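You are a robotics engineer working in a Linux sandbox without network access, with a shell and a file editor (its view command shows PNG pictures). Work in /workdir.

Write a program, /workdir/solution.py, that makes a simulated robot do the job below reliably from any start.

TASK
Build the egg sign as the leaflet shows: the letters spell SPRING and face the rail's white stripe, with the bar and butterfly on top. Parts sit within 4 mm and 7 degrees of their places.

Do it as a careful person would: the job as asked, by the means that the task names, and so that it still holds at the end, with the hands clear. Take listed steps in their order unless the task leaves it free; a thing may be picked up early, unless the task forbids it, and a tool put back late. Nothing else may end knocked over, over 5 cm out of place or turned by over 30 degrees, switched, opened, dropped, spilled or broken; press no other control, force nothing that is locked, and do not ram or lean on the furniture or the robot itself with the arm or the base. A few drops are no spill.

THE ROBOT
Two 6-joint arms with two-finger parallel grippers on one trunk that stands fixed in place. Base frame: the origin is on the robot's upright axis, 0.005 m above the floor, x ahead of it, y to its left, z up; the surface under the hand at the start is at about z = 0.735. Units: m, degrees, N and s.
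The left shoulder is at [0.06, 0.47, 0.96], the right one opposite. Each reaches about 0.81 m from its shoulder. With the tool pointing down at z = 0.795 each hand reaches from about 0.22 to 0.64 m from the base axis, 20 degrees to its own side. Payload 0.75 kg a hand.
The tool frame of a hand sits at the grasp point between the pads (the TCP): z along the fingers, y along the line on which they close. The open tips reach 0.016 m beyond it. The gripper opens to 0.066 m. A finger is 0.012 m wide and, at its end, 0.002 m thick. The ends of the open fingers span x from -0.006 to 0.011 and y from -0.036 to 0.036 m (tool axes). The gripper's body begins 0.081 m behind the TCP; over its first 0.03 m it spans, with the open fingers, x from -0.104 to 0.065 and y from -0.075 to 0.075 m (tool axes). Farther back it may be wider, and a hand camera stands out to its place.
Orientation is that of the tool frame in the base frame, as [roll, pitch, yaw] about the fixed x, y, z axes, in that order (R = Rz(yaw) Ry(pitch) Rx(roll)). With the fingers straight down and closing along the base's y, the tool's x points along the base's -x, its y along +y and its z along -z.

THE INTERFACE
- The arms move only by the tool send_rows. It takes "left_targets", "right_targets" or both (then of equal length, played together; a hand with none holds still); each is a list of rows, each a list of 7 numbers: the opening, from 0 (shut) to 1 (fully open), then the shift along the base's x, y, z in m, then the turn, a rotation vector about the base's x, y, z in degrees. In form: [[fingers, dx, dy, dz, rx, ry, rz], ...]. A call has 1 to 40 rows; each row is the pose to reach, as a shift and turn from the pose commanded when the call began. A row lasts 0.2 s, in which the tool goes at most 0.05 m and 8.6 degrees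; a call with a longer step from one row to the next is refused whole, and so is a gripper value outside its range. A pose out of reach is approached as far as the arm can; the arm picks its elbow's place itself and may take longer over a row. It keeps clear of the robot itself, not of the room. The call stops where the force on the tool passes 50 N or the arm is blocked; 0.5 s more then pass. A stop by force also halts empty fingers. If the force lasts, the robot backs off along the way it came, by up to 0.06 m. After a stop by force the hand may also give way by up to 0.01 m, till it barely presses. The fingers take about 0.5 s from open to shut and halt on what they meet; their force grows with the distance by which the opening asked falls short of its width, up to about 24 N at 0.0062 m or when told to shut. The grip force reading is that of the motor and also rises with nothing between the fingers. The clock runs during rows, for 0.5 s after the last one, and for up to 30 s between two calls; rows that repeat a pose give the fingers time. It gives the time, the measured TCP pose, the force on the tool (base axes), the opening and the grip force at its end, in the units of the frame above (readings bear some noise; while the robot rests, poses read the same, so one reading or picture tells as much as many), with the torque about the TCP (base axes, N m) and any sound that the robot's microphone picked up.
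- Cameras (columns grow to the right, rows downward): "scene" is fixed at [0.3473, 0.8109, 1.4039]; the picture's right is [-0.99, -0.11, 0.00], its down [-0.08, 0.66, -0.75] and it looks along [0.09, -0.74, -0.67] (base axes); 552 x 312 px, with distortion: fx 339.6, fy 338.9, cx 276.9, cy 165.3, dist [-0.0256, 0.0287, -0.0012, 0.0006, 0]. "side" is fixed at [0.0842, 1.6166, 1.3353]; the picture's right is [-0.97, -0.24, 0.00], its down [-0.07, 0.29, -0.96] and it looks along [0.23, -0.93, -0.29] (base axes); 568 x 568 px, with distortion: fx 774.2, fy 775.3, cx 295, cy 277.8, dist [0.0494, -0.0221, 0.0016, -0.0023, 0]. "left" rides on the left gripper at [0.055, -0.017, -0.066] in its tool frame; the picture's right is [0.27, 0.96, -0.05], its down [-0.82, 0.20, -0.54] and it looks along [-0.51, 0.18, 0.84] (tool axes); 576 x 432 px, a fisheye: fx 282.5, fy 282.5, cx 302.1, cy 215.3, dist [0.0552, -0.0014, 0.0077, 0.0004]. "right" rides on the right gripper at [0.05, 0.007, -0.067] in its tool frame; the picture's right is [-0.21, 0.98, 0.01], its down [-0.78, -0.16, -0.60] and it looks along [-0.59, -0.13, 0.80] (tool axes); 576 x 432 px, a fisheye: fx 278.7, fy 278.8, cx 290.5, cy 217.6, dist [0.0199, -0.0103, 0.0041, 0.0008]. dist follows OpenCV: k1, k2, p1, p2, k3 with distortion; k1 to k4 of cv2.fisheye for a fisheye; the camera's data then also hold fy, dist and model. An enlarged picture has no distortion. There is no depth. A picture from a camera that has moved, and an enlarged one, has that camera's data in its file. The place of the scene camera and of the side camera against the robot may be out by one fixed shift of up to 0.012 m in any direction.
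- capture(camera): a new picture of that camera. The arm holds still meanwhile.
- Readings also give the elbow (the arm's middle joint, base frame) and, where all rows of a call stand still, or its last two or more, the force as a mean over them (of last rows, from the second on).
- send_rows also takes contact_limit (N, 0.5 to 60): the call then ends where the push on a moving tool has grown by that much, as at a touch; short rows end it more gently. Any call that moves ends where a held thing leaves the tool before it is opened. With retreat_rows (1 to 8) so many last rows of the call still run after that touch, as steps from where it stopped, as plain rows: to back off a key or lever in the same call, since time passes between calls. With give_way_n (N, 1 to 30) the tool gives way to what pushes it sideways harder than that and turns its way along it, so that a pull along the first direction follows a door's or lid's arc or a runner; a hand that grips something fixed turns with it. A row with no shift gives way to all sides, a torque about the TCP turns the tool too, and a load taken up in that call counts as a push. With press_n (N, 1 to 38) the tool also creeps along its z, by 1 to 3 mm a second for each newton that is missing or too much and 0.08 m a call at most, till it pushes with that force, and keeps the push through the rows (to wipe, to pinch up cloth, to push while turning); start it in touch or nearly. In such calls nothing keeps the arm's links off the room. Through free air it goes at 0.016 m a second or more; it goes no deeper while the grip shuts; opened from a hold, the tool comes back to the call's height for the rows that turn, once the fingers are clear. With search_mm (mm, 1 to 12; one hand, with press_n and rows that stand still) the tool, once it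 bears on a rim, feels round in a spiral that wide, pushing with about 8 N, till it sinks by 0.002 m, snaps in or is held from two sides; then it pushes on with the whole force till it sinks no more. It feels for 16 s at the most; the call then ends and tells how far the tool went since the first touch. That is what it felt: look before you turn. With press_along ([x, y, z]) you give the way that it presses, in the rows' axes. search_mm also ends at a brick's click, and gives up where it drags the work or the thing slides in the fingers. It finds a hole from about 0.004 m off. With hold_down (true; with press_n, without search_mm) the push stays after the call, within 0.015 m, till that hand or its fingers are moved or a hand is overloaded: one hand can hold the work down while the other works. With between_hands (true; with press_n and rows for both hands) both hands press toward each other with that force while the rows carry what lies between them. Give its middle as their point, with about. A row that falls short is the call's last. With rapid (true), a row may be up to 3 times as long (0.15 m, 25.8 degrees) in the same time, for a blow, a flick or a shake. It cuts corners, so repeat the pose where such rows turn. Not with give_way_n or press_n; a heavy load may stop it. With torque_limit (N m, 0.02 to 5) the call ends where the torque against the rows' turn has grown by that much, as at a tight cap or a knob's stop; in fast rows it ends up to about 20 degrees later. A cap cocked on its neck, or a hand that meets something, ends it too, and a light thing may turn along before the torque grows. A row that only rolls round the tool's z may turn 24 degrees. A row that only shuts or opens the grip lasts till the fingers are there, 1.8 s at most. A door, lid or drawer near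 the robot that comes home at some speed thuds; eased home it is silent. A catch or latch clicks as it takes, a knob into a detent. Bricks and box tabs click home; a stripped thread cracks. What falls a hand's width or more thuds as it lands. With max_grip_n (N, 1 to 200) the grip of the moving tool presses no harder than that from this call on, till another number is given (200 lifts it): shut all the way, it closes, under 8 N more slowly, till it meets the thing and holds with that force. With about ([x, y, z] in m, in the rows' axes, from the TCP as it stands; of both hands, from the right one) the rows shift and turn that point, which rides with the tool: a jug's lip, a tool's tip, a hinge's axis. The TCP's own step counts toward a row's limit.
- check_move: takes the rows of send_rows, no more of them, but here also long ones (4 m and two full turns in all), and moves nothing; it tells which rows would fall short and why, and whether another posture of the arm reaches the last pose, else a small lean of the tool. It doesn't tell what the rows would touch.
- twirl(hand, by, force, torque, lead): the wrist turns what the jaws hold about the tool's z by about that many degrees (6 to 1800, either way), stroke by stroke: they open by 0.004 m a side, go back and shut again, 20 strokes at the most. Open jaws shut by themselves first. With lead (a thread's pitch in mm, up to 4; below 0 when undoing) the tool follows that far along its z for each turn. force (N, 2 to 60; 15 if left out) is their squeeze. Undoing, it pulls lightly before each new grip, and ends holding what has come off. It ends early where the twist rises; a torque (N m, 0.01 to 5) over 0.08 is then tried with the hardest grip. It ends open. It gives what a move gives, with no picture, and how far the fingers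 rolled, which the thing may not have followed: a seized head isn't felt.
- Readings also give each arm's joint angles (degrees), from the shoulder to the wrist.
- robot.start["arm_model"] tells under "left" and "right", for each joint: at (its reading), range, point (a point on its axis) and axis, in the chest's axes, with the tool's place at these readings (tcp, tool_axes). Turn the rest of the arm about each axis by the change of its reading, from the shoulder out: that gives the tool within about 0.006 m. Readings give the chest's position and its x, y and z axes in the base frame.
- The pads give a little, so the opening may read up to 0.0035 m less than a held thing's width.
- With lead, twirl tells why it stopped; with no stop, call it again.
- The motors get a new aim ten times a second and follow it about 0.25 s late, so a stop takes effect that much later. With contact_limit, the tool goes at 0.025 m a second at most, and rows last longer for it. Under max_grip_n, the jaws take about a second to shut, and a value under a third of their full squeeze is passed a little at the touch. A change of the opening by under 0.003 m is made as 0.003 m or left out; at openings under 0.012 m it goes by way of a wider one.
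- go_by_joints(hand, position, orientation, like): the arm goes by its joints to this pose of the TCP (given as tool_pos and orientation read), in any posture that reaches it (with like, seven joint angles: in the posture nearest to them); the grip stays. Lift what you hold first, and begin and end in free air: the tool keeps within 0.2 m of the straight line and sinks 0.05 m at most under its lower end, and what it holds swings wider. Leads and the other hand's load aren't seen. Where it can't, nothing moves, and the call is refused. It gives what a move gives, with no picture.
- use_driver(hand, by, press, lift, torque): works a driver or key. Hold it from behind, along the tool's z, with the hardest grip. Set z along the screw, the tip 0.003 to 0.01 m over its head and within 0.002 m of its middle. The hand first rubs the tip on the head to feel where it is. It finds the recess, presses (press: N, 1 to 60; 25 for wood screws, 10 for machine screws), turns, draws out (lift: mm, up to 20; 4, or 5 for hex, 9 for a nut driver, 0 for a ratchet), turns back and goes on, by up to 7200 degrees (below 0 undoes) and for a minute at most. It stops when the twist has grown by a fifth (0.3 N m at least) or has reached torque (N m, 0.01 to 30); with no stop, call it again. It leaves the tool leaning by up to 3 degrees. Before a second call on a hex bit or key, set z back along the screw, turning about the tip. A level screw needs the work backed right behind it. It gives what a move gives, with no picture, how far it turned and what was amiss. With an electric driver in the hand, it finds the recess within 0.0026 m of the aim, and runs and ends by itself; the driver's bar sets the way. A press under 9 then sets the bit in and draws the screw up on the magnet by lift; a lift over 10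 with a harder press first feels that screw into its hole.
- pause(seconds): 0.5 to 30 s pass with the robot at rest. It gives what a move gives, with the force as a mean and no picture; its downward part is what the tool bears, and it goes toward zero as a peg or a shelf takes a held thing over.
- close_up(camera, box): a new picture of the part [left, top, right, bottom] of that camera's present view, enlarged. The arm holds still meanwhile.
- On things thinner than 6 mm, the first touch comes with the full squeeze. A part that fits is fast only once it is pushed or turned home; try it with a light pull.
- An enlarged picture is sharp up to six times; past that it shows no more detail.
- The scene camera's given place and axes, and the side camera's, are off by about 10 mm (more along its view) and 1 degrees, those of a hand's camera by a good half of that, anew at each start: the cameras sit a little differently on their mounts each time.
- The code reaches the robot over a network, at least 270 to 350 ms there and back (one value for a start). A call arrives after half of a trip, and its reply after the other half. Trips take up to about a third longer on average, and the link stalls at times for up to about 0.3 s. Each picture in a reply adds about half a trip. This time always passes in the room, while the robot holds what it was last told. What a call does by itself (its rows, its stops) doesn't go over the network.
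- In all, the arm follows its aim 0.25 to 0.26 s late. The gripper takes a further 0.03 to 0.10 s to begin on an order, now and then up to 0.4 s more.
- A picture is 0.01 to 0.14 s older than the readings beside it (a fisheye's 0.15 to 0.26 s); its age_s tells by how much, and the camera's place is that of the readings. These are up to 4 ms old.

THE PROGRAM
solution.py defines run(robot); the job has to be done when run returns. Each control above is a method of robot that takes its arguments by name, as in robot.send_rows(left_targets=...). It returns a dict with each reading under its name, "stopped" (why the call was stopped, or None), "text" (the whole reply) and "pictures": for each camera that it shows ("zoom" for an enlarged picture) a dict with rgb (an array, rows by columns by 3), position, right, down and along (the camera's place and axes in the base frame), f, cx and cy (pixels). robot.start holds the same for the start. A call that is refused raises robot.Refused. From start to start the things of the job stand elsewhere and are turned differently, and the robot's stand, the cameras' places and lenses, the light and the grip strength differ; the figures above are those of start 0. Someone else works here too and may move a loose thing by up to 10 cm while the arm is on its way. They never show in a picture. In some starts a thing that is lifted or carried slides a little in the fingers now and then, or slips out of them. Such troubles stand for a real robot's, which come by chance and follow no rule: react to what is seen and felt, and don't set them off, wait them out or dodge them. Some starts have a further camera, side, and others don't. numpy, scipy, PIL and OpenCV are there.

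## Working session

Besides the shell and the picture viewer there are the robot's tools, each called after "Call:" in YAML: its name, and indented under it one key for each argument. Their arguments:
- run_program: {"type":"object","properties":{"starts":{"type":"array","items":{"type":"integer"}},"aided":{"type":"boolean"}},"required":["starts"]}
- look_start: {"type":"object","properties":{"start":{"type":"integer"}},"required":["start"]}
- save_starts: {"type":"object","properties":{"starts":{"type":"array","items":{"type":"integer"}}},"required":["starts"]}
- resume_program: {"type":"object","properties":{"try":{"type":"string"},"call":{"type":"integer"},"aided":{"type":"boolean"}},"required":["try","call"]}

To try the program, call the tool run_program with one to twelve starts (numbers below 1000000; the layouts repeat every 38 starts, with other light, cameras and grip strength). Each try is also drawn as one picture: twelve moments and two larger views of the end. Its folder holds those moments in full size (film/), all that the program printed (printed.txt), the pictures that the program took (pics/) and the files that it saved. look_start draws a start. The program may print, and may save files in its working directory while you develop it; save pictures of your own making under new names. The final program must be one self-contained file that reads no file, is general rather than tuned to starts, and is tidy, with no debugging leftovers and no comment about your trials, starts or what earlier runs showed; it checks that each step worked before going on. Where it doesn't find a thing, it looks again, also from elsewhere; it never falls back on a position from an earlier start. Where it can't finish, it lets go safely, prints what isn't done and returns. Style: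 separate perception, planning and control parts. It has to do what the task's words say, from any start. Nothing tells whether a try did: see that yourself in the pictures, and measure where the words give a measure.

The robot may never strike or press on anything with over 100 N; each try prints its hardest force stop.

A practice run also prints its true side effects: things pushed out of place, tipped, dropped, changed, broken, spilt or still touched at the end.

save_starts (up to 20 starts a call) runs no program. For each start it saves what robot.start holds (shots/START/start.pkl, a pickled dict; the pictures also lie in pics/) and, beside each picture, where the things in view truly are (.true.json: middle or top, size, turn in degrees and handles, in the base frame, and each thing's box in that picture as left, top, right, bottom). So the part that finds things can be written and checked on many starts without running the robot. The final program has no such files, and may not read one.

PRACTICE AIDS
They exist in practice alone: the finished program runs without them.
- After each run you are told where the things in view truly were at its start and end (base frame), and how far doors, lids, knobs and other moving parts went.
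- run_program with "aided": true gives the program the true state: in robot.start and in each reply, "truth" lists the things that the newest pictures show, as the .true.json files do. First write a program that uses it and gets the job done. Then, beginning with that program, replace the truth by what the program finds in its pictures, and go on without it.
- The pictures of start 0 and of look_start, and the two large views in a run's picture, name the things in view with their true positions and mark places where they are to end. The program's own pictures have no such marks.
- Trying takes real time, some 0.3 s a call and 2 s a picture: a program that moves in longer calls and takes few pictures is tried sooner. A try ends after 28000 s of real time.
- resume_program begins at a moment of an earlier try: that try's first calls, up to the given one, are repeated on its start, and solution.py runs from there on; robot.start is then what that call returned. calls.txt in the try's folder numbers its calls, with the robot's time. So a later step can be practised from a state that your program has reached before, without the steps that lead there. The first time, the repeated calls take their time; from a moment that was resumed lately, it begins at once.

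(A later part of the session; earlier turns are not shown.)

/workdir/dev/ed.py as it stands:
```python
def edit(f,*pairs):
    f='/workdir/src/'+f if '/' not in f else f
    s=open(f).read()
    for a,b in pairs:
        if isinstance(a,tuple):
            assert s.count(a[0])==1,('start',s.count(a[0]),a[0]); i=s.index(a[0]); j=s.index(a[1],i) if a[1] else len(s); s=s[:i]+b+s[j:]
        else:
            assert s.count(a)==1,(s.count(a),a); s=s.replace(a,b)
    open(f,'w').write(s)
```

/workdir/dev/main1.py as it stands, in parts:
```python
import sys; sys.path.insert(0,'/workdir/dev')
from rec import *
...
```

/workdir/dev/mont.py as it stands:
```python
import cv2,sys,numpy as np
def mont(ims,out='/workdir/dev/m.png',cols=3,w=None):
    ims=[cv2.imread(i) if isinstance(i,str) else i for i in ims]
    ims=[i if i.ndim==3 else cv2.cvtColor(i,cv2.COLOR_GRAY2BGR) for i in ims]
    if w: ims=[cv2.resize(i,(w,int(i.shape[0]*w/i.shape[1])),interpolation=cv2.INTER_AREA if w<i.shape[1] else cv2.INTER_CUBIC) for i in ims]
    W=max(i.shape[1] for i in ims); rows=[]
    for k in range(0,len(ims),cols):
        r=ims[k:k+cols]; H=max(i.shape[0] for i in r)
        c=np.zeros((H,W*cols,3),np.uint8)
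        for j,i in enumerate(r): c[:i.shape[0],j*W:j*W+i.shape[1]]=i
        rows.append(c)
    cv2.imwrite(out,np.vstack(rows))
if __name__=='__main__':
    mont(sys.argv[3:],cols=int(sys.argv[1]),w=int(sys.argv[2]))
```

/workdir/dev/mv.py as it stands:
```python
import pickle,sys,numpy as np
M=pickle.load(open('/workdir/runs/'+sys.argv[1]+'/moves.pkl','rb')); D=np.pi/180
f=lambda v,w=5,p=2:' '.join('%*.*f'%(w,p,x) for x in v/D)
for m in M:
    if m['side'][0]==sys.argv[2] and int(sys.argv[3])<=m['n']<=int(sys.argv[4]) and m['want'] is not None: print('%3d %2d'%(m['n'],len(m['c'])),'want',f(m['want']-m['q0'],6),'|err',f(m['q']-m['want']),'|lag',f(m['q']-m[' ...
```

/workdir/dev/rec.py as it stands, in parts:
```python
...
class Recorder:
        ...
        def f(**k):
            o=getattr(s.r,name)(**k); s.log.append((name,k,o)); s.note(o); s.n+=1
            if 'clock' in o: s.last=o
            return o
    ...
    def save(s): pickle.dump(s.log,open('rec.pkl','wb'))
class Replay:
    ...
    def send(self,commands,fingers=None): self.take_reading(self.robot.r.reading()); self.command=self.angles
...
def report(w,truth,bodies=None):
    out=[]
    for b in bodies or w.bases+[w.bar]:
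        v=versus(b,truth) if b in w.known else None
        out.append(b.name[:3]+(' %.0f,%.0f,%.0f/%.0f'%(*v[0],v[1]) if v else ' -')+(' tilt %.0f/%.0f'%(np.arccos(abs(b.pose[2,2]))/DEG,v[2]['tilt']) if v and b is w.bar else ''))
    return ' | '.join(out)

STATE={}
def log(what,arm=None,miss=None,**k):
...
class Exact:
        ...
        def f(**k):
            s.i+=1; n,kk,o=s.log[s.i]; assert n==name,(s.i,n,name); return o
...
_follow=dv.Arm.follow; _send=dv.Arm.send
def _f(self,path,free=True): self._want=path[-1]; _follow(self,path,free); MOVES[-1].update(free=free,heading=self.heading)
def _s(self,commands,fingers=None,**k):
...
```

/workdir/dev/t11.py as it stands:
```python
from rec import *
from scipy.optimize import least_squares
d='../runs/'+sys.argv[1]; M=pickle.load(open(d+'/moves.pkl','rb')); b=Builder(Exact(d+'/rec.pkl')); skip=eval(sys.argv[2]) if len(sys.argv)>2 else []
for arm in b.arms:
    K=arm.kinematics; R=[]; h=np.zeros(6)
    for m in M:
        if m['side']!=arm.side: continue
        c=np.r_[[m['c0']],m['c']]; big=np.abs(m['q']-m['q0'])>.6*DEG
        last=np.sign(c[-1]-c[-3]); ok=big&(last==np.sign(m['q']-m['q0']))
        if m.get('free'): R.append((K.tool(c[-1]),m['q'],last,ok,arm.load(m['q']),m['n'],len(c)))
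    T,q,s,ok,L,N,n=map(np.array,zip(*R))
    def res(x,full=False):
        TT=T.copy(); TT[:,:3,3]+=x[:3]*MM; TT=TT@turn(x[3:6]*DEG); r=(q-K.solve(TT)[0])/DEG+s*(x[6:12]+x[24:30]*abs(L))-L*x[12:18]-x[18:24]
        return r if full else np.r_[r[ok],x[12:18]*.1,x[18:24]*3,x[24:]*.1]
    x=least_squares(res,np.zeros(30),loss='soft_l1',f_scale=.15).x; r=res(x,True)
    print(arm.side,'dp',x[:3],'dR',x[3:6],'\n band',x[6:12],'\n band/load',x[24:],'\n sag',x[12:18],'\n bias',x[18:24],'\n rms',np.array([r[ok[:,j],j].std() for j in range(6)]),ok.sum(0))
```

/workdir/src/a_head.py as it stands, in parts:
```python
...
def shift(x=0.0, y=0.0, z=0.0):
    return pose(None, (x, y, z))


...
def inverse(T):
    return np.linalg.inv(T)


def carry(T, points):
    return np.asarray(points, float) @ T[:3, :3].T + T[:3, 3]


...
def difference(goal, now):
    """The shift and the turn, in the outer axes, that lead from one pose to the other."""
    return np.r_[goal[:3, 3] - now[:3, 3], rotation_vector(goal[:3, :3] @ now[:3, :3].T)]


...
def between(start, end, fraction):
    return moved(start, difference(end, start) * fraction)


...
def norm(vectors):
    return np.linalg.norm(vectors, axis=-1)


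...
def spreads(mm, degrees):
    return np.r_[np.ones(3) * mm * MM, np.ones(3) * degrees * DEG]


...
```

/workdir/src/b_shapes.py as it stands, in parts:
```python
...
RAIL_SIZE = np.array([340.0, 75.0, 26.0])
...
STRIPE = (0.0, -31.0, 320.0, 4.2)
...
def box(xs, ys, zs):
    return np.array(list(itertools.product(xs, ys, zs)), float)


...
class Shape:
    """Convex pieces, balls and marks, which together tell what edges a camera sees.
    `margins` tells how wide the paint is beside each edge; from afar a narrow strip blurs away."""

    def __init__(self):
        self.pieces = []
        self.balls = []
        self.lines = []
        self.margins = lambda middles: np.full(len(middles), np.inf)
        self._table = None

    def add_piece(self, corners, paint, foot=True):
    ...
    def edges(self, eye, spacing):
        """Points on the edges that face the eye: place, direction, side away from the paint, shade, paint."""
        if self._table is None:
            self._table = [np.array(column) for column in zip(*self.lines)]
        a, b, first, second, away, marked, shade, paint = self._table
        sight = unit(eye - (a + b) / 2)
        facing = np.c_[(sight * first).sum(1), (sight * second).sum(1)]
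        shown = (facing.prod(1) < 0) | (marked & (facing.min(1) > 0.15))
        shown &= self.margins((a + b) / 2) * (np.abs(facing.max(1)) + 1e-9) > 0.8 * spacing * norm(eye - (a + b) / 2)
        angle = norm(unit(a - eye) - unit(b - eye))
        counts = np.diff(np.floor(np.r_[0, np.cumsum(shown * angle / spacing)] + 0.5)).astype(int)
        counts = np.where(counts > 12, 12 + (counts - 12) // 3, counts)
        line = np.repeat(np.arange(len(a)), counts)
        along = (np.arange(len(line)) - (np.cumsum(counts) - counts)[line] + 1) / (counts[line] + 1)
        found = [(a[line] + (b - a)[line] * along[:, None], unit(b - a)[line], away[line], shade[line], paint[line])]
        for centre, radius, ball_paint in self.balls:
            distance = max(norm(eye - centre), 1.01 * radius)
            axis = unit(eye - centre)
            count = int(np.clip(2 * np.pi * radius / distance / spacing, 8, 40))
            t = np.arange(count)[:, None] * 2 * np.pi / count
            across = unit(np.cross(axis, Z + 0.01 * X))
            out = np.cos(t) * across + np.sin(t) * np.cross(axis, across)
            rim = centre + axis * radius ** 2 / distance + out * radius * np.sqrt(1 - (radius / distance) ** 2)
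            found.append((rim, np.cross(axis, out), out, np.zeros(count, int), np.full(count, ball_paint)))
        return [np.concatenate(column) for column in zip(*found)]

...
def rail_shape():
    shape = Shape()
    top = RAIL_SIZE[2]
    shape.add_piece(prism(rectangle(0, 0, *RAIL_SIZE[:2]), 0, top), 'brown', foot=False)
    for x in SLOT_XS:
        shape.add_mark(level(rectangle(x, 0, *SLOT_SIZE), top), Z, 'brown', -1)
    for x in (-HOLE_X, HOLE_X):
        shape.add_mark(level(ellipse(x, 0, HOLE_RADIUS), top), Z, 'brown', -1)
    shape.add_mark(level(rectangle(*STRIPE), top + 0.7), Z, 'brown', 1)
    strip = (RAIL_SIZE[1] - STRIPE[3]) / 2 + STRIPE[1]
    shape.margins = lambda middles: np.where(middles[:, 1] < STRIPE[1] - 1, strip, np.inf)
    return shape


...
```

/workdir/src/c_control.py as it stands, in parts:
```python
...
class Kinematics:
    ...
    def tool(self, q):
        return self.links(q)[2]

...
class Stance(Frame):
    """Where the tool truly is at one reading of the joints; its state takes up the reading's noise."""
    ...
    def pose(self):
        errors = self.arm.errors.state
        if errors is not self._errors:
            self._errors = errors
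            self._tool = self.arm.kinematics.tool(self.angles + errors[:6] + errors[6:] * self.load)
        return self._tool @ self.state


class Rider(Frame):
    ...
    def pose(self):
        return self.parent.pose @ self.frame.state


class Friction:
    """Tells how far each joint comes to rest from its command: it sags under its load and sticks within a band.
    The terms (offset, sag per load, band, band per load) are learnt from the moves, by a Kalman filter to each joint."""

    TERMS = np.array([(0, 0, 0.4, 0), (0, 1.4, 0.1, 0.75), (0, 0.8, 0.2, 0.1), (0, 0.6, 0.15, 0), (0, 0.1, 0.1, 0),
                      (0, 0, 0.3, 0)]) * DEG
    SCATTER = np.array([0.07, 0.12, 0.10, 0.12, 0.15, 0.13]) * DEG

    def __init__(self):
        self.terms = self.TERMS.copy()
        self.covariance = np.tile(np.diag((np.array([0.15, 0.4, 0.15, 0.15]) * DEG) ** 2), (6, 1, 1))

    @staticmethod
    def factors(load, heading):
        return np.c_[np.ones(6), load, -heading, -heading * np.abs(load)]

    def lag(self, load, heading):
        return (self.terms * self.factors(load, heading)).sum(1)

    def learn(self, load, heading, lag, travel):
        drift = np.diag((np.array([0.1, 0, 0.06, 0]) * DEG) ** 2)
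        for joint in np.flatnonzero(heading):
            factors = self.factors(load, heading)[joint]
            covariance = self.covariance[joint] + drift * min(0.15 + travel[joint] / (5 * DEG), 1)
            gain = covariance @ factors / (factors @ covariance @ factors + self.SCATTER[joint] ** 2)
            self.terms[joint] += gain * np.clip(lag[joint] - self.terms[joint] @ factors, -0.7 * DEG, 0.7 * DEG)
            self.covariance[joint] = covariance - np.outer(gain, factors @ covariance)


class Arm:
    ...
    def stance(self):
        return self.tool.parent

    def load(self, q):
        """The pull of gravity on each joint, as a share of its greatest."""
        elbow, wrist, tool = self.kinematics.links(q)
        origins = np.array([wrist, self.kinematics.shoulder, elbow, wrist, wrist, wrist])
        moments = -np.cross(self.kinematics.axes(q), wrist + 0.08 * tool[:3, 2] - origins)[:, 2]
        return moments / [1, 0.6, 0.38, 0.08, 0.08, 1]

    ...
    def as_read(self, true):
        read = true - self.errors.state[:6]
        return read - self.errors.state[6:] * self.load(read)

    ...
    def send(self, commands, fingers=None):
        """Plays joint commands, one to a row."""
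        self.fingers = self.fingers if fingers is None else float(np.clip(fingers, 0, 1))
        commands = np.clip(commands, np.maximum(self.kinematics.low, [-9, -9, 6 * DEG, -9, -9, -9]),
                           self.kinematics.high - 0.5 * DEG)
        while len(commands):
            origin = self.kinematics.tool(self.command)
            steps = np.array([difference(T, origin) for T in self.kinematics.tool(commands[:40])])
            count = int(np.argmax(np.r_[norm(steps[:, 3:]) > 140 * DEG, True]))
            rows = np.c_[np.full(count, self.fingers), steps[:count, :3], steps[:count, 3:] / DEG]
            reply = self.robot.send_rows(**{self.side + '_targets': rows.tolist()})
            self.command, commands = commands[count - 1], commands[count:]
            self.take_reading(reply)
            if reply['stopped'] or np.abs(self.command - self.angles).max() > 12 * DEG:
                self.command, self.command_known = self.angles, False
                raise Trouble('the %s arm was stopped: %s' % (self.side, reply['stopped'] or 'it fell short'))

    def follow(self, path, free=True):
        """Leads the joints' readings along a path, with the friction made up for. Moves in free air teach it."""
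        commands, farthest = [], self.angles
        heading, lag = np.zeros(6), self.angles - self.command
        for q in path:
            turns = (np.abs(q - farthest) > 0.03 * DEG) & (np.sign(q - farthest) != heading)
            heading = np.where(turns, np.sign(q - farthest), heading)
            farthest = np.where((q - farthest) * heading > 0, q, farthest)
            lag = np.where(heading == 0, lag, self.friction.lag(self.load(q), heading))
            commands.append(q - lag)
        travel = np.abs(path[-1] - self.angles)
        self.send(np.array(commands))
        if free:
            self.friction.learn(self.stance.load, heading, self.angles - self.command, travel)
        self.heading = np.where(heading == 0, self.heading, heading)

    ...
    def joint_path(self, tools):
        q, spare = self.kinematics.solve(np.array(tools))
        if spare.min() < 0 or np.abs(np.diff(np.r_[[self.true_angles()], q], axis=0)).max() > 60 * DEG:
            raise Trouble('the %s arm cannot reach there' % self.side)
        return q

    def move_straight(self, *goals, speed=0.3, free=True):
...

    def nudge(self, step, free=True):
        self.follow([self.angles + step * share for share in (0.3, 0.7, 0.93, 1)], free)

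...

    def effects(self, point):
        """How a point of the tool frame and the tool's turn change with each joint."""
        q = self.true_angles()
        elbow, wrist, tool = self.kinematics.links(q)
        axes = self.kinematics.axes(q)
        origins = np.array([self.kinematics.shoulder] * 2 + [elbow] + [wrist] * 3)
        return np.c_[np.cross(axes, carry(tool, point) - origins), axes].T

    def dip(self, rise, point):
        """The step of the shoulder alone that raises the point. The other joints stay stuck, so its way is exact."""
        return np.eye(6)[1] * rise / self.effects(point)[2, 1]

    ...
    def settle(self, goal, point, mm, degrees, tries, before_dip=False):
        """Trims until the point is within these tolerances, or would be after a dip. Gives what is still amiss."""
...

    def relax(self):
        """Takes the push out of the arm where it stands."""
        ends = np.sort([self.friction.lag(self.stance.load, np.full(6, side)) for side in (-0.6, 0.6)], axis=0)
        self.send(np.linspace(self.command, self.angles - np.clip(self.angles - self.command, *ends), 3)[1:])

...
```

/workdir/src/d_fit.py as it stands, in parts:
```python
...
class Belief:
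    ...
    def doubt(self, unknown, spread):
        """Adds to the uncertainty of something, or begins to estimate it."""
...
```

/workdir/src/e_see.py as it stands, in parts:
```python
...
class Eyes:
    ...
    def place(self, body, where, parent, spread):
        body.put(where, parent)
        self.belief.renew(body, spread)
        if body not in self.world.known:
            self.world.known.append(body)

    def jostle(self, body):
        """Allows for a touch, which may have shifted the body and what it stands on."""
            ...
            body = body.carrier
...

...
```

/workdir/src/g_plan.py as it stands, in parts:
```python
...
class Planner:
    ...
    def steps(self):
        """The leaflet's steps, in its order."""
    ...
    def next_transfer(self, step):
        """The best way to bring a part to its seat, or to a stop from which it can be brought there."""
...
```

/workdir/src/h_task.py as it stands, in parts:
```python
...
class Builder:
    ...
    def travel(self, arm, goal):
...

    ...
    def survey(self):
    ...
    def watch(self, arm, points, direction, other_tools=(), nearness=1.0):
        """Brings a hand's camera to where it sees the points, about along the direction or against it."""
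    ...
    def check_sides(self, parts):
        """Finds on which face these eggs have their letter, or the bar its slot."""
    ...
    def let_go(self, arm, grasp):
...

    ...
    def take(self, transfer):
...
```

```bash
cd /workdir && export OMP_NUM_THREADS=1 && python - <<'E'
import sys; sys.path.insert(0,'dev')
from ed import edit
edit('b_shapes.py',("        self.margins = lambda middles: np.full(len(middles), np.inf)\n","        self.strip = None\n"),
("""
    `margins` tells how wide the paint is beside each edge; from afar a narrow strip blurs away.""","""
    `strip` is a narrow strip of paint along x, as its y and width; seen from afar its edges blur away."""),
("""        shown &= self.margins((a + b) / 2) * (np.abs(facing.max(1)) + 1e-9) > 0.8 * spacing * norm(eye - (a + b) / 2)
""","""        if self.strip is not None:
            y, width = self.strip
            shown &= (np.abs((a + b)[:, 1] / 2 - y) > 0.6 * width) | (width * facing.max(1) > 0.8 * spacing * norm(eye))
"""),
("""    shape.margins = lambda middles: np.where(middles[:, 1] < STRIPE[1] - 1, strip, np.inf)
""","""    shape.strip = (strip - RAIL_SIZE[1]) / 2, strip
"""))
edit('c_control.py',
("""(0, 1.4, 0.1, 0.75), (0, 0.8, 0.2, 0.1), (0, 0.6, 0.15, 0), (0, 0.1, 0.1, 0),
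                      (0, 0, 0.3, 0)])""","""(0, 1.5, 0.1, 0.7), (0, 0.8, 0.15, 0), (0, 0.6, 0.12, 0), (0, 0.4, 0.04, 0),
                      (0, 0, 0.24, 0)])"""),
("[0.07, 0.12, 0.10, 0.12, 0.15, 0.13]","[0.09, 0.14, 0.2, 0.15, 0.24, 0.2]"),
("np.array([0.1, 0, 0.06, 0]) * DEG","np.array([0.05, 0, 0.03, 0]) * DEG"),
("""        while len(commands):
""","""        points = np.r_[[self.command], commands]
        tools = self.kinematics.tool(points)
        sizes = [max(norm(step[:3]) / 0.046, norm(step[3:]) / (8 * DEG)) for step in map(difference, tools[1:], tools)]
        commands = np.vstack([np.linspace(a, b, int(size) + 2)[1:] for a, b, size in zip(points, commands, sizes)])
        while len(commands):
"""),
("    def follow(self, path, free=True):","    def follow(self, path, free=True, shake=0.0):"),
("self.send(np.array(commands))","self.send(np.array(commands) + shake)"),
(("    def nudge(self, step, free=True):","    def effects"),'''    def wiggle(self, goal, point, radius, rows=12):
        """Brings a point of the tool frame over its goal and presses it down there, circling by the wrist."""
        start = self.tool.pose
        rise = self.miss(goal, point)[2]
        shares = np.arange(1, rows + 1) / rows
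        tools = [shift(z=rise * share) @ between(start, shift(z=-rise) @ goal, min(4 * share, 1)) for share in shares]
        phases = np.arange(rows) * 2 * np.pi / 5
        circles = radius * np.c_[np.cos(phases), np.sin(phases)] * np.minimum(3 * (1 - shares), 1)[:, None]
        wrist = self.effects(point)[[0, 1, 5], 3:] * [[1], [1], [0.15]]
        shake = np.c_[np.zeros((rows, 3)), circles @ np.linalg.pinv(wrist, 0.05)[:, :2].T]
        self.follow([self.as_read(q) for q in self.joint_path(tools)], False, shake)

    def miss(self, goal, point):
        """How far a point of the tool frame and the tool's turn are from where the goal has them."""
        return np.r_[carry(goal, point) - carry(self.tool.pose, point), difference(goal, self.tool.pose)[3:]]

'''),
(("    def dip(self, rise, point):","    def relax"),'''    def settle(self, goal, point, mm, degrees, tries):
        """Corrects the pose until the point is within these tolerances of its goal."""
        for _ in range(tries):
            if (np.abs(self.miss(goal, point)) < spreads(mm, degrees)).all():
                break
            step = self.as_read(self.joint_path([goal])[0]) - self.angles
            self.follow([self.angles + step * share for share in (0.5, 0.9, 1)])

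'''))
edit('/workdir/dev/rec.py',("def _f(self,path,free=True): self._want=path[-1]; _follow(self,path,free)","def _f(self,path,free=True,shake=0.): self._want=path[-1]; _follow(self,path,free,shake)"))
open('dev/rec.py','a').write('''
class _P(pickle.Pickler):
    def persistent_id(s,o): return 'robot' if isinstance(o,Recorder) else None
class _U(pickle.Unpickler):
    def persistent_load(s,i): return STATE['r']
def checkpoint(*things):
    os.makedirs('ck',exist_ok=True)
    with open('ck/%03d.pkl'%STATE['r'].n,'wb') as f: _P(f).dump(things)
def restore(run,n):
    STATE['r'].n=n; return _U(open('/workdir/runs/%s/ck/%03d.pkl'%(run,n),'rb')).load()
''')
E
cat > solution.py <<'E'
import sys; sys.path.insert(0,'/workdir/dev')
from rec import *
def trials(b,r,tr):
    arm,step,part=tr.arm,tr.step,tr.step.part; rng=np.random.default_rng(0)
    goal=lambda h=0.,o=(0,0):step.seat.pose@shift(*o,h)@tr.put@inverse(part.state)
    tip=lambda:carry(part.state,(0,0,-step.depth))
    def look(s): b.eyes.belief.doubt(part,s); b.eyes.jostle(step.seat.body); b.look(b.arms,[part,step.seat.body],np.vstack([part.corners,carry(step.seat.pose,box(*[(-.015,.015)]*2,[0]))]))
    spot=carry(step.seat.pose,box((-.012,.012),[0],(1*MM,step.depth+.015)))
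    b.watch(arm.other,spot,goal()[:3,1],[goal(),goal(.11)]); b.travel(arm,goal(step.depth+.04)); look(spreads(1,2))
    arm.move_straight(goal(step.depth+.005))
    for off in (0,1.5):
      for mode in (0,1.5,3):
        look(spreads(.5,1)); res=[]
        for k in range(4):
            o=off*MM*np.array([np.cos(k*np.pi/2),np.sin(k*np.pi/2)])
            arm.settle(goal(step.depth+.003,o),tip(),(1.5,1.5,2.5),1.2,2)
            for n in range(1,4):
                arm.wiggle(goal(step.depth-.007,o),tip(),mode*MM); m=arm.miss(goal(step.depth),tip())/MM
                if m[2]>3: break
            res.append('%d:%.1f'%(n,m[2])+('' if m[2]>3 else '(%.1f,%.1f)'%tuple(-m[:2]@step.seat.pose[:2,:2])))
            arm.move_straight(shift(z=m[2]*MM+.006)@arm.tool.pose,speed=.2,free=False)
        log('off %s wiggle %s'%(off,mode)+' '+' '.join(res))
    look(spreads(.5,1))
    for n in range(5):
        arm.wiggle(goal(step.depth-.007),tip(),1.5*MM)
        if arm.miss(goal(step.depth),tip())[2]>3*MM: break
    arm.wiggle(goal(-.003),tip(),.7*MM,8); log('home',arm=arm,miss=arm.miss(goal(),tip()))
    b.let_go(arm,tr.grasp); b.eyes.place(part,step.seat.pose@tr.put,step.seat,IN_SEAT)
def run(robot):
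    r=Recorder(robot); STATE['r']=r; b=Builder(r); t=time.time(); w=b.world
    try:
        b.survey(); log(report(b.world,r.truth))
        b.check_sides(w.eggs); steps=b.planner.steps()
        for step in steps[:1]+steps[7:8]:
            tr=b.planner.next_transfer(step); log('== '+step.part.name,side=tr.arm.side,cost=tr.cost)
            b.take(tr); checkpoint(b,tr); trials(b,r,tr); log(report(b.world,r.truth,[w.rail,step.part]))
    except Trouble as e: print(e)
    except Exception: traceback.print_exc(-2)
    r.save(); print(round(time.time()-t),round(time.process_time()))
E
```

```text
(no output)
```

Call:
run_program:
  starts: [5,8]
  aided: true

```text
start 5: the program ran to its end; ended at 687 s after 323 calls; force stops 0; side effects: none; picture: runs/018_start5/film.png
truly, at the start (base frame, m): slotted sign rail middle [0.412, -0.042, 0.758], turned 98.0 degrees; top bar middle [0.484, 0.307, 0.765], turned 170.0 degrees; wooden butterfly middle [0.528, 0.215, 0.794], turned 94.0 degrees; beaded spindle middle [0.342, 0.202, 0.819], turned 138.0 degrees; beaded spindle middle [0.43, 0.208, 0.819], turned 73.0 degrees; letter egg middle [0.342, -0.442, 0.79], turned -89.0 degrees; letter egg middle [0.339, -0.297, 0.79], turned -89.0 degrees; letter egg middle [0.46, -0.439, 0.79], turned 91.0 degrees; letter egg middle [0.34, -0.37, 0.79], turned -89.0 degrees; letter egg middle [0.456, -0.294, 0.79], turned 91.0 degrees; letter egg middle [0.458, -0.367, 0.79], turned -87.0 degrees; letter board middle [0.409, -0.368, 0.758], turned -89.0 degrees; spindle board middle [0.447, 0.244, 0.761], turned -86.0 degrees; spray bottle middle [0.704, -0.422, 0.88], turned 65.0 degrees
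truly, at the end (base frame, m): slotted sign rail middle [0.417, -0.041, 0.758], turned 99.0 degrees; top bar middle [0.484, 0.307, 0.765], turned 170.0 degrees; wooden butterfly middle [0.528, 0.215, 0.794], turned 94.0 degrees; beaded spindle middle [0.342, 0.202, 0.819], turned 138.0 degrees; beaded spindle middle [0.392, 0.086, 0.779], turned -174.0 degrees; letter egg middle [0.436, -0.154, 0.791], turned 99.0 degrees; letter egg middle [0.339, -0.297, 0.79], turned -89.0 degrees; letter egg middle [0.46, -0.439, 0.79], turned 91.0 degrees; letter egg middle [0.341, -0.37, 0.79], turned -89.0 degrees; letter egg middle [0.457, -0.294, 0.79], turned 91.0 degrees; letter egg middle [0.459, -0.367, 0.79], turned -86.0 degrees; spindle board middle [0.447, 0.244, 0.761], turned -86.0 degrees
607 30

start 8: the program ran to its end; ended at 593 s after 290 calls; force stops 0; side effects: none; picture: runs/018_start8/film.png
truly, at the start (base frame, m): slotted sign rail middle [0.345, -0.075, 0.746], turned 99.0 degrees; top bar middle [0.526, 0.232, 0.757], turned 175.0 degrees; wooden butterfly middle [0.596, 0.152, 0.785], turned 85.0 degrees; beaded spindle middle [0.393, 0.171, 0.812], turned -105.0 degrees; beaded spindle middle [0.489, 0.162, 0.812], turned -10.0 degrees; letter egg middle [0.323, -0.416, 0.781], turned -91.0 degrees; letter egg middle [0.324, -0.337, 0.781], turned -89.0 degrees; letter egg middle [0.451, -0.418, 0.781], turned 89.0 degrees; letter egg middle [0.45, -0.497, 0.781], turned 89.0 degrees; letter egg middle [0.322, -0.496, 0.781], turned -91.0 degrees; letter egg middle [0.452, -0.339, 0.781], turned -91.0 degrees; letter board middle [0.398, -0.417, 0.745], turned -91.0 degrees; spindle board middle [0.514, 0.197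, 0.748], turned -95.0 degrees; egg sign leaflet middle [0.814, -0.169, 0.865], turned -93.0 degrees
truly, at the end (base frame, m): slotted sign rail middle [0.346, -0.079, 0.746], turned 99.0 degrees; top bar middle [0.526, 0.232, 0.757], turned 175.0 degrees; wooden butterfly middle [0.596, 0.152, 0.785], turned 85.0 degrees; beaded spindle middle [0.325, 0.049, 0.768], turned 7.0 degrees; beaded spindle middle [0.489, 0.162, 0.812], turned -10.0 degrees; letter egg middle [0.367, -0.203, 0.782], turned 98.0 degrees; letter egg middle [0.324, -0.337, 0.781], turned -89.0 degrees; letter egg middle [0.451, -0.418, 0.781], turned 89.0 degrees; letter egg middle [0.45, -0.497, 0.781], turned 89.0 degrees; letter egg middle [0.322, -0.496, 0.781], turned -91.0 degrees; letter egg middle [0.452, -0.339, 0.781], turned -91.0 degrees; spindle board middle [0.514, 0.197, 0.748], turned -95.0 degrees
556 32
```

```bash
cd /workdir; for d in $(ls -d runs/* | tail -2); do echo $d; grep -v 'shut\|lifted\|scores' $d/log.txt; done
```

```text
runs/018_start5
#23 rai -0,1,-3/-0 | let 1,-0,-3/0 | spi -1,1,-4/0 | bar -1,2,-3/0 tilt 4/3
#26 == egg S side=right cost=0
#39 grip -0.6,0.3,-1.9/0.1,-0.4,0.3 op23.6 F-0,1,2
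#77 off 0 wiggle 0 3:-0.5(3.7,-7.3) 3:-0.2(2.4,-4.2) 3:-0.1(2.3,-4.4) 3:0.1(3.2,-6.5)
#99 off 0 wiggle 1.5 3:-0.1(2.2,-4.2) 1:8.4 3:-0.3(3.2,-4.9) 1:8.1
#121 off 0 wiggle 3 3:-0.4(4.3,-5.0) 3:-0.5(3.9,-4.6) 3:-0.2(5.6,-4.6) 1:7.1
#143 off 1.5 wiggle 0 3:-0.3(6.7,-5.1) 1:6.8 3:-0.5(1.2,-6.0) 3:-0.2(2.6,-5.7)
#165 off 1.5 wiggle 1.5 3:-0.7(5.7,-3.6) 1:8.4 1:6.4 3:-0.4(4.2,-6.5)
#189 off 1.5 wiggle 3 3:-0.5(4.1,-5.4) 3:-0.2(3.1,-2.0) 2:7.1 3:-0.1(3.4,-5.9)
#195 home -1.3,-0.7,-0.4/-0.1,0.4,0.1 op7.8 F1,-2,7
#198 rai -2,2,-1/0 | egg -2,1,-1/0
#198 == spindle 2 side=left cost=0
#210 grip -0.0,0.2,0.1/-0.0,0.4,-0.1 op32.0 F1,-1,0
#234 off 0 wiggle 0 1:7.6 1:7.9 1:7.2 1:6.4
#247 off 0 wiggle 1.5 1:6.0 1:7.7 1:6.5 1:8.0
#267 off 0 wiggle 3 3:0.3(-0.2,-0.9) 3:0.8(-1.7,-1.8) 2:9.5 1:8.4
#271 look lost=['spindle 2']
#283 off 1.5 wiggle 0 1:7.5 1:6.6 1:7.2 1:8.1
#287 look lost=['spindle 2']
#298 off 1.5 wiggle 1.5 1:8.6 1:8.3 1:8.3 1:6.9
#302 look lost=['spindle 2']
#314 off 1.5 wiggle 3 1:8.4 1:7.8 1:7.8 1:8.6
#318 look lost=['spindle 2']
#320 home -0.7,-1.5,1.0/-0.1,0.2,-0.2 op14.4 F1,-1,8
#323 rai -1,2,-1/0 | spi -0,26,34/0
runs/018_start8
#23 rai 0,1,-0/0 | let 1,0,0/1 | spi 1,-0,0/-0 | bar -0,1,-3/0 tilt 1/0
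#26 == egg S side=right cost=0
#35 grip -0.1,-0.1,0.2/-0.1,-0.0,0.1 op24.9 F1,-0,1
#64 off 0 wiggle 0 1:6.5 1:6.8 1:7.2 3:-0.3(1.6,-1.5)
#82 off 0 wiggle 1.5 1:7.5 2:8.2 3:-0.1(1.7,-2.3) 1:7.2
#103 off 0 wiggle 3 1:6.8 1:7.5 3:0.2(1.5,-1.3) 3:0.6(2.7,-0.9)
#126 off 1.5 wiggle 0 3:7.3 1:6.5 3:-0.1(0.2,-2.3) 3:0.2(2.4,-4.1)
#141 off 1.5 wiggle 1.5 1:8.4 1:6.7 1:6.9 1:7.7
#158 off 1.5 wiggle 3 1:8.0 1:7.6 1:6.5 3:-0.2(2.6,-3.5)
#165 home -0.4,0.0,-0.6/-0.1,-0.1,0.1 op8.4 F-2,-3,11
#168 rai 2,1,0/0 | egg 1,2,0/0
#168 == spindle 2 side=left cost=0
#176 grip -0.2,0.3,-0.7/0.2,0.2,-0.0 op33.0 F-0,0,2
#201 off 0 wiggle 0 1:6.0 1:7.3 1:5.9 1:7.5
#217 off 0 wiggle 1.5 1:7.0 3:7.8 1:7.6 1:7.0
#236 off 0 wiggle 3 1:7.7 3:1.4(-1.5,-0.9) 3:1.8(-1.6,-0.8) 3:3.0(-0.6,-0.8)
#240 look lost=['spindle 2']
#250 off 1.5 wiggle 0 1:3.2 1:3.4 1:3.6 1:3.9
#254 look lost=['spindle 2']
#267 off 1.5 wiggle 1.5 1:7.4 1:3.8 1:3.8 1:7.2
#271 look lost=['spindle 2']
#281 off 1.5 wiggle 3 1:7.5 1:7.5 1:7.6 1:9.4
#285 look lost=['spindle 2']
#287 home -1.1,-1.7,3.1/-0.3,0.1,-0.1 op15.7 F-0,-1,2
#290 rai 1,1,0/0 | spi -5,37,39/0
```

```bash
cd /workdir/dev && export OMP_NUM_THREADS=1 && cat > t12.py <<'E'
from rec import *
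for run in sys.argv[1:]:
  d='../runs/'+run; M=pickle.load(open(d+'/moves.pkl','rb')); b=Builder(Exact(d+'/rec.pkl'))
  for arm in b.arms:
    T=[];L=[];G=[]
    for m in M:
        if m['side']!=arm.side: continue
        arm.angles=m['q']; arm.tool.parent=Stance(arm); J=arm.effects(np.zeros(3)); T.append(J.T@np.r_[m['F'],m['M']]); L.append(m['q']-m['c'][-1]); G.append(arm.stance.load)
    T,L,G=map(np.array,(T,L,G)); o=[]
    for j in range(6):
        A=np.c_[L[:,j],G[:,j],np.ones(len(L))]; x=np.linalg.lstsq(A,T[:,j],rcond=None)[0]; o.append('%.1f(r%.2f)'%(x[0],1-(T[:,j]-A@x).var()/T[:,j].var()))
    print(run,arm.side,*o)
E
python t12.py 018_start5 018_start8; python mv.py 018_start5 r 54 66; ls ../runs/018_start5/ov | tail -24 | tr '\n' ' '; python mont.py 4 400 ../runs/018_start5/ov/{236,238,269,271}.jpg ../runs/018_start8/ov/{219,221,238,240}.jpg
```

```text
018_start5 left 30.2(r0.17) 71.3(r0.34) 96.2(r0.55) 11.4(r0.03) 17.1(r0.04) 4.9(r0.46)
018_start5 right 34.1(r0.19) 147.1(r0.68) 115.9(r0.62) 12.0(r0.15) 2.4(r0.04) 2.8(r0.29)
018_start8 left 25.3(r0.14) 101.6(r0.46) 119.0(r0.59) 20.9(r0.14) 51.6(r0.25) 5.8(r0.49)
018_start8 right 36.4(r0.34) 145.8(r0.69) 104.2(r0.74) 6.6(r0.10) 40.2(r0.39) 2.2(r0.13)
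 55  3 want   0.26   0.62  -0.81   0.14   1.44  -0.70 |err -0.21 -0.27  0.19 -0.09 -0.81  0.35 |lag -0.55  0.23  0.29 -0.31 -0.27  1.43
 56  3 want   0.21   0.27  -0.19   0.09   0.81  -0.35 |err -0.21 -0.05 -0.04  0.12 -0.44  0.24 |lag -0.62  0.37  0.12 -0.12 -0.10  1.38
 57 12 want   0.21   1.04   0.46   0.07  -0.95  -0.55 |err -0.09 -0.99  0.24 -0.03 -0.85  0.24 |lag -0.56 -0.57 -1.08 -0.24  0.50  1.43
 58 12 want   0.09   0.99  -0.24   0.03   0.85  -0.24 |err -0.01 -0.85  0.07 -0.34 -0.87  0.21 |lag -0.48 -0.44 -1.26 -0.55  0.48  1.40
 59 12 want   0.01   0.85  -0.07   0.34   0.87  -0.21 |err  0.05 -0.87  0.08 -0.06 -1.31  0.12 |lag -0.42 -0.46 -1.25 -0.27  0.04  1.31
 60  4 want   0.00  -0.54  -0.25  -0.11   0.78   0.18 |err  0.03 -0.19 -0.34 -0.40 -0.01  0.83 |lag -0.39  2.00 -0.19 -0.16  0.21  1.23
 61  3 want  -0.09   0.61   0.10   0.38   1.93  -0.82 |err -0.35  0.00  0.55 -0.03 -0.06 -0.00 |lag -0.08  0.41 -0.77 -0.25  0.18  1.18
 62  3 want   0.35  -0.00  -0.55   0.03   0.06   0.00 |err -0.05  0.11 -0.16 -0.03 -0.27  0.08 |lag -0.54  0.52  0.01 -0.25 -0.05  1.26
 63 12 want   0.05   0.89   0.58   0.21  -1.12  -0.39 |err -0.01 -0.97  0.24  0.03 -0.77  0.19 |lag -0.51 -0.56 -0.96 -0.20  0.56  1.38
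 64 12 want   0.01   0.97  -0.24  -0.03   0.77  -0.19 |err  0.03 -0.73 -0.25 -0.34 -0.64 -0.01 |lag -0.48 -0.31 -1.45 -0.56  0.69  1.17
 65 12 want  -0.03   0.73   0.25   0.34   0.64   0.01 |err  0.00 -0.92  0.17  0.07 -0.66  0.18 |lag -0.48 -0.51 -1.03 -0.15  0.67  1.36
 66  4 want   0.00  -0.57  -0.26  -0.11   0.81   0.19 |err  0.09 -0.34 -0.04 -0.50 -0.17  0.63 |lag -0.39  1.85  0.11 -0.28 -0.01  1.03
235.jpg 236.jpg 237.jpg 238.jpg 248.jpg 249.jpg 250.jpg 251.jpg 268.jpg 269.jpg 270.jpg 271.jpg 284.jpg 285.jpg 286.jpg 287.jpg 299.jpg 300.jpg 301.jpg 302.jpg 315.jpg 316.jpg 317.jpg 318.jpg 
```

View /workdir/dev/m.png

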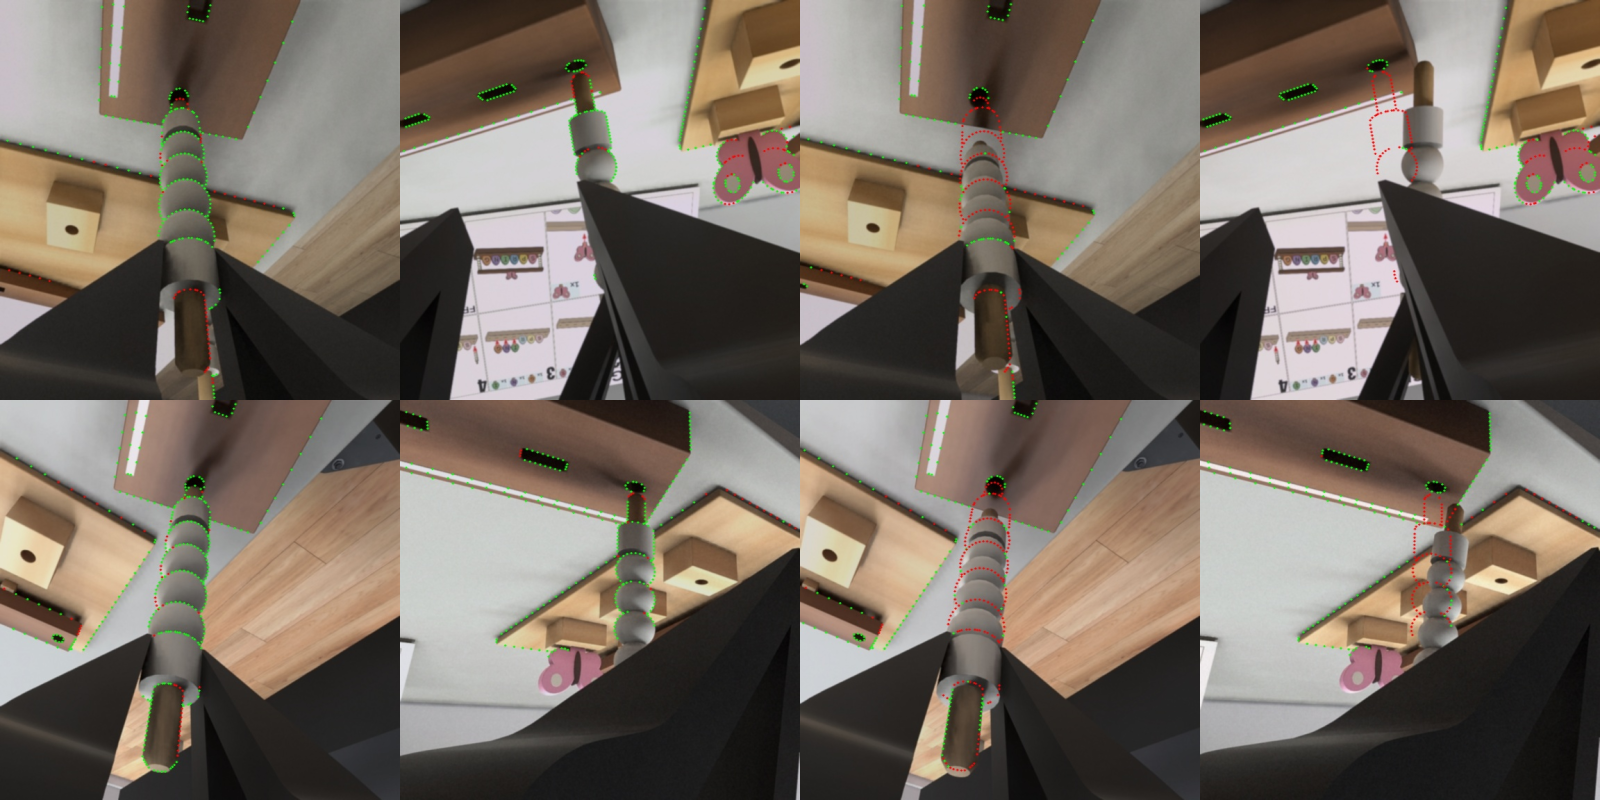

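```bash
cd /workdir/dev && export OMP_NUM_THREADS=1 && python t11.py 018_start5 | grep 'dp\|rms'; python t11.py 018_start8 | grep -v 'bias'; python mv.py 018_start5 r 0 54; python - <<'E'
import pickle
L=pickle.load(open('../runs/018_start5/rec.pkl','rb'))
import re
seen=set()
for i,(n,k,o) in enumerate(L):
    for line in o['text'].split('\n'):
        key=re.sub(r'[-\d.]+','#',line)[:60]
        if key not in seen and n in('send_rows','go_by_joints'): seen.add(key); print(i,n,line[:170])
E
```

```text
left dp [0.24  0.314 0.101] dR [ 0.009  0.011 -0.097] 
 rms [0.089 0.136 0.187 0.144 0.233 0.178] [ 9 16 18 11 19 17]
right dp [ 0.706 -1.473  0.309] dR [ 0.229 -0.075  1.052] 
 rms [0.168 0.324 0.71  0.173 0.362 0.55 ] [ 7 23 28 16 33 18]
left dp [-0.51   0.262  0.394] dR [-0.067 -0.065  0.055] 
 band [ 0.294 -0.059  0.829  0.096  0.039  0.267] 
 band/load [-0.     0.979 -0.56  -0.269  0.398  0.   ] 
 sag [ 0.     1.608  0.591  0.993  0.575 -0.   ] 
 rms [0.068 0.056 0.112 0.126 0.131 0.187] [ 9 16 19 11 20 16]
right dp [-0.503  0.018 -0.063] dR [ 0.006 -0.011 -0.09 ] 
 band [0.351 0.053 0.715 0.124 0.168 0.199] 
 band/load [ 0.     0.837 -0.374 -0.163 -0.276  0.   ] 
 sag [ 0.     1.564  0.591  0.623  0.251 -0.   ] 
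 rms [0.045 0.107 0.118 0.16  0.103 0.218] [ 9 16 18 18 23 24]
  2 11 want -26.68 -25.81   6.13  -0.01  18.43 -26.37 |err -0.29 -0.27 -0.30  0.17 -0.03  0.05 |lag  0.11  0.56  0.17  0.17 -0.07  0.29
 15 10 want  34.40  16.24 -16.67  -2.61  -2.17  33.57 |err -0.03 -0.13  0.58  0.08  0.12 -0.40 |lag -0.44  0.08  1.22  0.22  0.18 -0.64
 17 11 want  19.87  29.68 -32.59  -4.35  -1.99   4.34 |err  0.24  0.33 -0.24 -0.04  0.21  0.14 |lag -0.19  0.58  0.86  0.20  0.36 -0.32
 19 18 want -53.92  -4.57   8.16  14.66   1.74 -115.92 |err  0.28  0.18 -0.35 -0.15  0.36  0.37 |lag  0.46  1.59 -0.07 -0.35  0.33  0.64
 22 27 want  36.43  11.92 -14.46  -7.76   4.26 184.82 |err -0.01 -0.27  0.34 -0.01 -0.38 -0.12 |lag -0.29  0.24  1.28  0.14 -0.31 -0.51
 24 21 want  12.29 -67.32 122.80 -74.59 -89.17 -21.12 |err -0.19  0.29 -1.33  1.09  0.79 -0.76 |lag -0.47  0.70 -1.22  1.36  0.96 -0.33
 27 23 want -40.04  42.57 -43.39  61.22  37.88  21.34 |err  0.13  0.83 -1.95 -0.01  1.79  1.04 |lag  0.46  1.01 -1.06 -0.00  1.76  0.57
 30  8 want   0.31   2.67   4.42  -1.62  -8.14   0.37 |err  0.19  0.44 -2.05  0.14  2.23  0.52 |lag -0.17  0.94 -2.37  0.64  2.64  0.29
 33  3 want  -0.25  -0.25   2.25  -0.18  -2.79  -0.48 |err -0.06  0.23 -1.51 -0.03  1.69  0.74 |lag  0.37  1.46 -2.08  0.51  2.32  0.98
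 34  3 want   0.06  -0.23   1.51   0.03  -1.69  -0.74 |err  0.43  0.26 -1.23  0.07  1.44  0.72 |lag  0.16  1.59 -2.01  0.07  2.25  1.18
 35  8 want  -0.43   3.00   2.29  -1.15  -5.63   0.78 |err  0.01 -0.22 -0.96 -0.07  1.47  0.59 |lag  0.45  0.46 -1.94  0.45  2.44  0.55
 36  3 want  -0.01   0.22   0.96   0.07  -1.47  -0.59 |err -0.15  0.19 -1.08  0.56  1.59  0.03 |lag  0.30  0.79 -2.22  0.57  2.72  0.70
 37  3 want   0.15  -0.19   1.08  -0.56  -1.59  -0.03 |err -0.08  0.19 -0.98  0.24  1.52 -0.05 |lag -0.18  1.59 -2.27  0.76  2.79  0.65
 38  3 want   0.08  -0.19   0.98  -0.24  -1.52   0.05 |err  0.14  0.18 -0.61 -0.30  0.96  0.82 |lag  0.01  1.64 -2.04  0.28  2.35  0.93
 39  7 want  -0.14   1.54   1.03  -0.33  -3.03   0.02 |err -0.09 -0.05 -0.50  0.30  0.92 -0.16 |lag  0.36  0.62 -2.06  0.81  2.44  0.77
 41 10 want   0.00  -3.31  -0.92   1.13   4.10  -1.54 |err -0.06  0.38 -1.50  0.24  1.59  0.05 |lag  0.29  1.90 -1.29  0.45  2.12  0.75
 42  7 want   0.06  -6.15  -1.11   1.39   6.57  -2.54 |err -0.06  0.53 -1.63  0.00  1.27  0.67 |lag -0.15  2.04 -1.33  0.23  1.80  1.37
 45 33 want  25.20  28.98 -41.34  22.20   5.48 -174.09 |err -0.37 -0.57 -0.14 -0.09 -0.54  0.28 |lag -0.48  0.31  0.01 -0.17  0.23  1.14
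 50  8 want   0.55   3.54   2.14   0.49  -4.61  -1.04 |err -0.21 -0.29  0.65 -0.33 -1.49  0.72 |lag -0.48  0.33 -0.85 -0.44  0.12  1.65
1 go_by_joints clock: 1.0
1 go_by_joints left_tool_pos: [0.3471, 0.0578, 0.9604]
1 go_by_joints left_orientation: [178.8, -0.9, 179.6]
1 go_by_joints left_force: [-1.7, 1.6, -1.4]
1 go_by_joints left_moment: [-0.06, -0.05, -0.02]
1 go_by_joints left_opening: 0.066
1 go_by_joints left_finger_force: 0.1
1 go_by_joints left_joint angles: [55.1, 31.7, 0.0, 62.8, 0.1, 87.0, 54.7]
1 go_by_joints left_elbow: [0.1791, 0.2989, 1.1839]
1 go_by_joints right_tool_pos: [0.3526, -0.3043, 1.0241]
1 go_by_joints right_orientation: [-179.4, -1.1, -179.7]
1 go_by_joints right_force: [0.5, 0.3, 0.1]
1 go_by_joints right_moment: [0.0, -0.03, -0.01]
1 go_by_joints right_opening: 0.066
1 go_by_joints right_finger_force: 0.0
1 go_by_joints right_joint angles: [29.5, -3.1, 0.0, 100.6, 0.1, 83.8, 29.2]
1 go_by_joints right_elbow: [0.098, -0.4489, 1.2629]
1 go_by_joints chest position: [0.0002, 0.0001, 0.96]
1 go_by_joints chest axes: [[1.0, 0.0, 0.0], [0.0, 1.0, 0.0], [0.0, 0.0, 1.0]]
2 send_rows right joints allow a turn about the tool's z of: [170.0, -170.0]
4 send_rows left joints allow a turn about the tool's z of: [170.0, -170.0]
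24 send_rows right hand out of reach, approached as far as the arm can: row 22 (row 22: the arm would meet the robot's body; short by 0.005 m and 1.0 degrees)
28 send_rows left_mean force: [1.45, -0.32, 1.5]
28 send_rows right_mean force: [-2.2, -0.69, -0.14]
```

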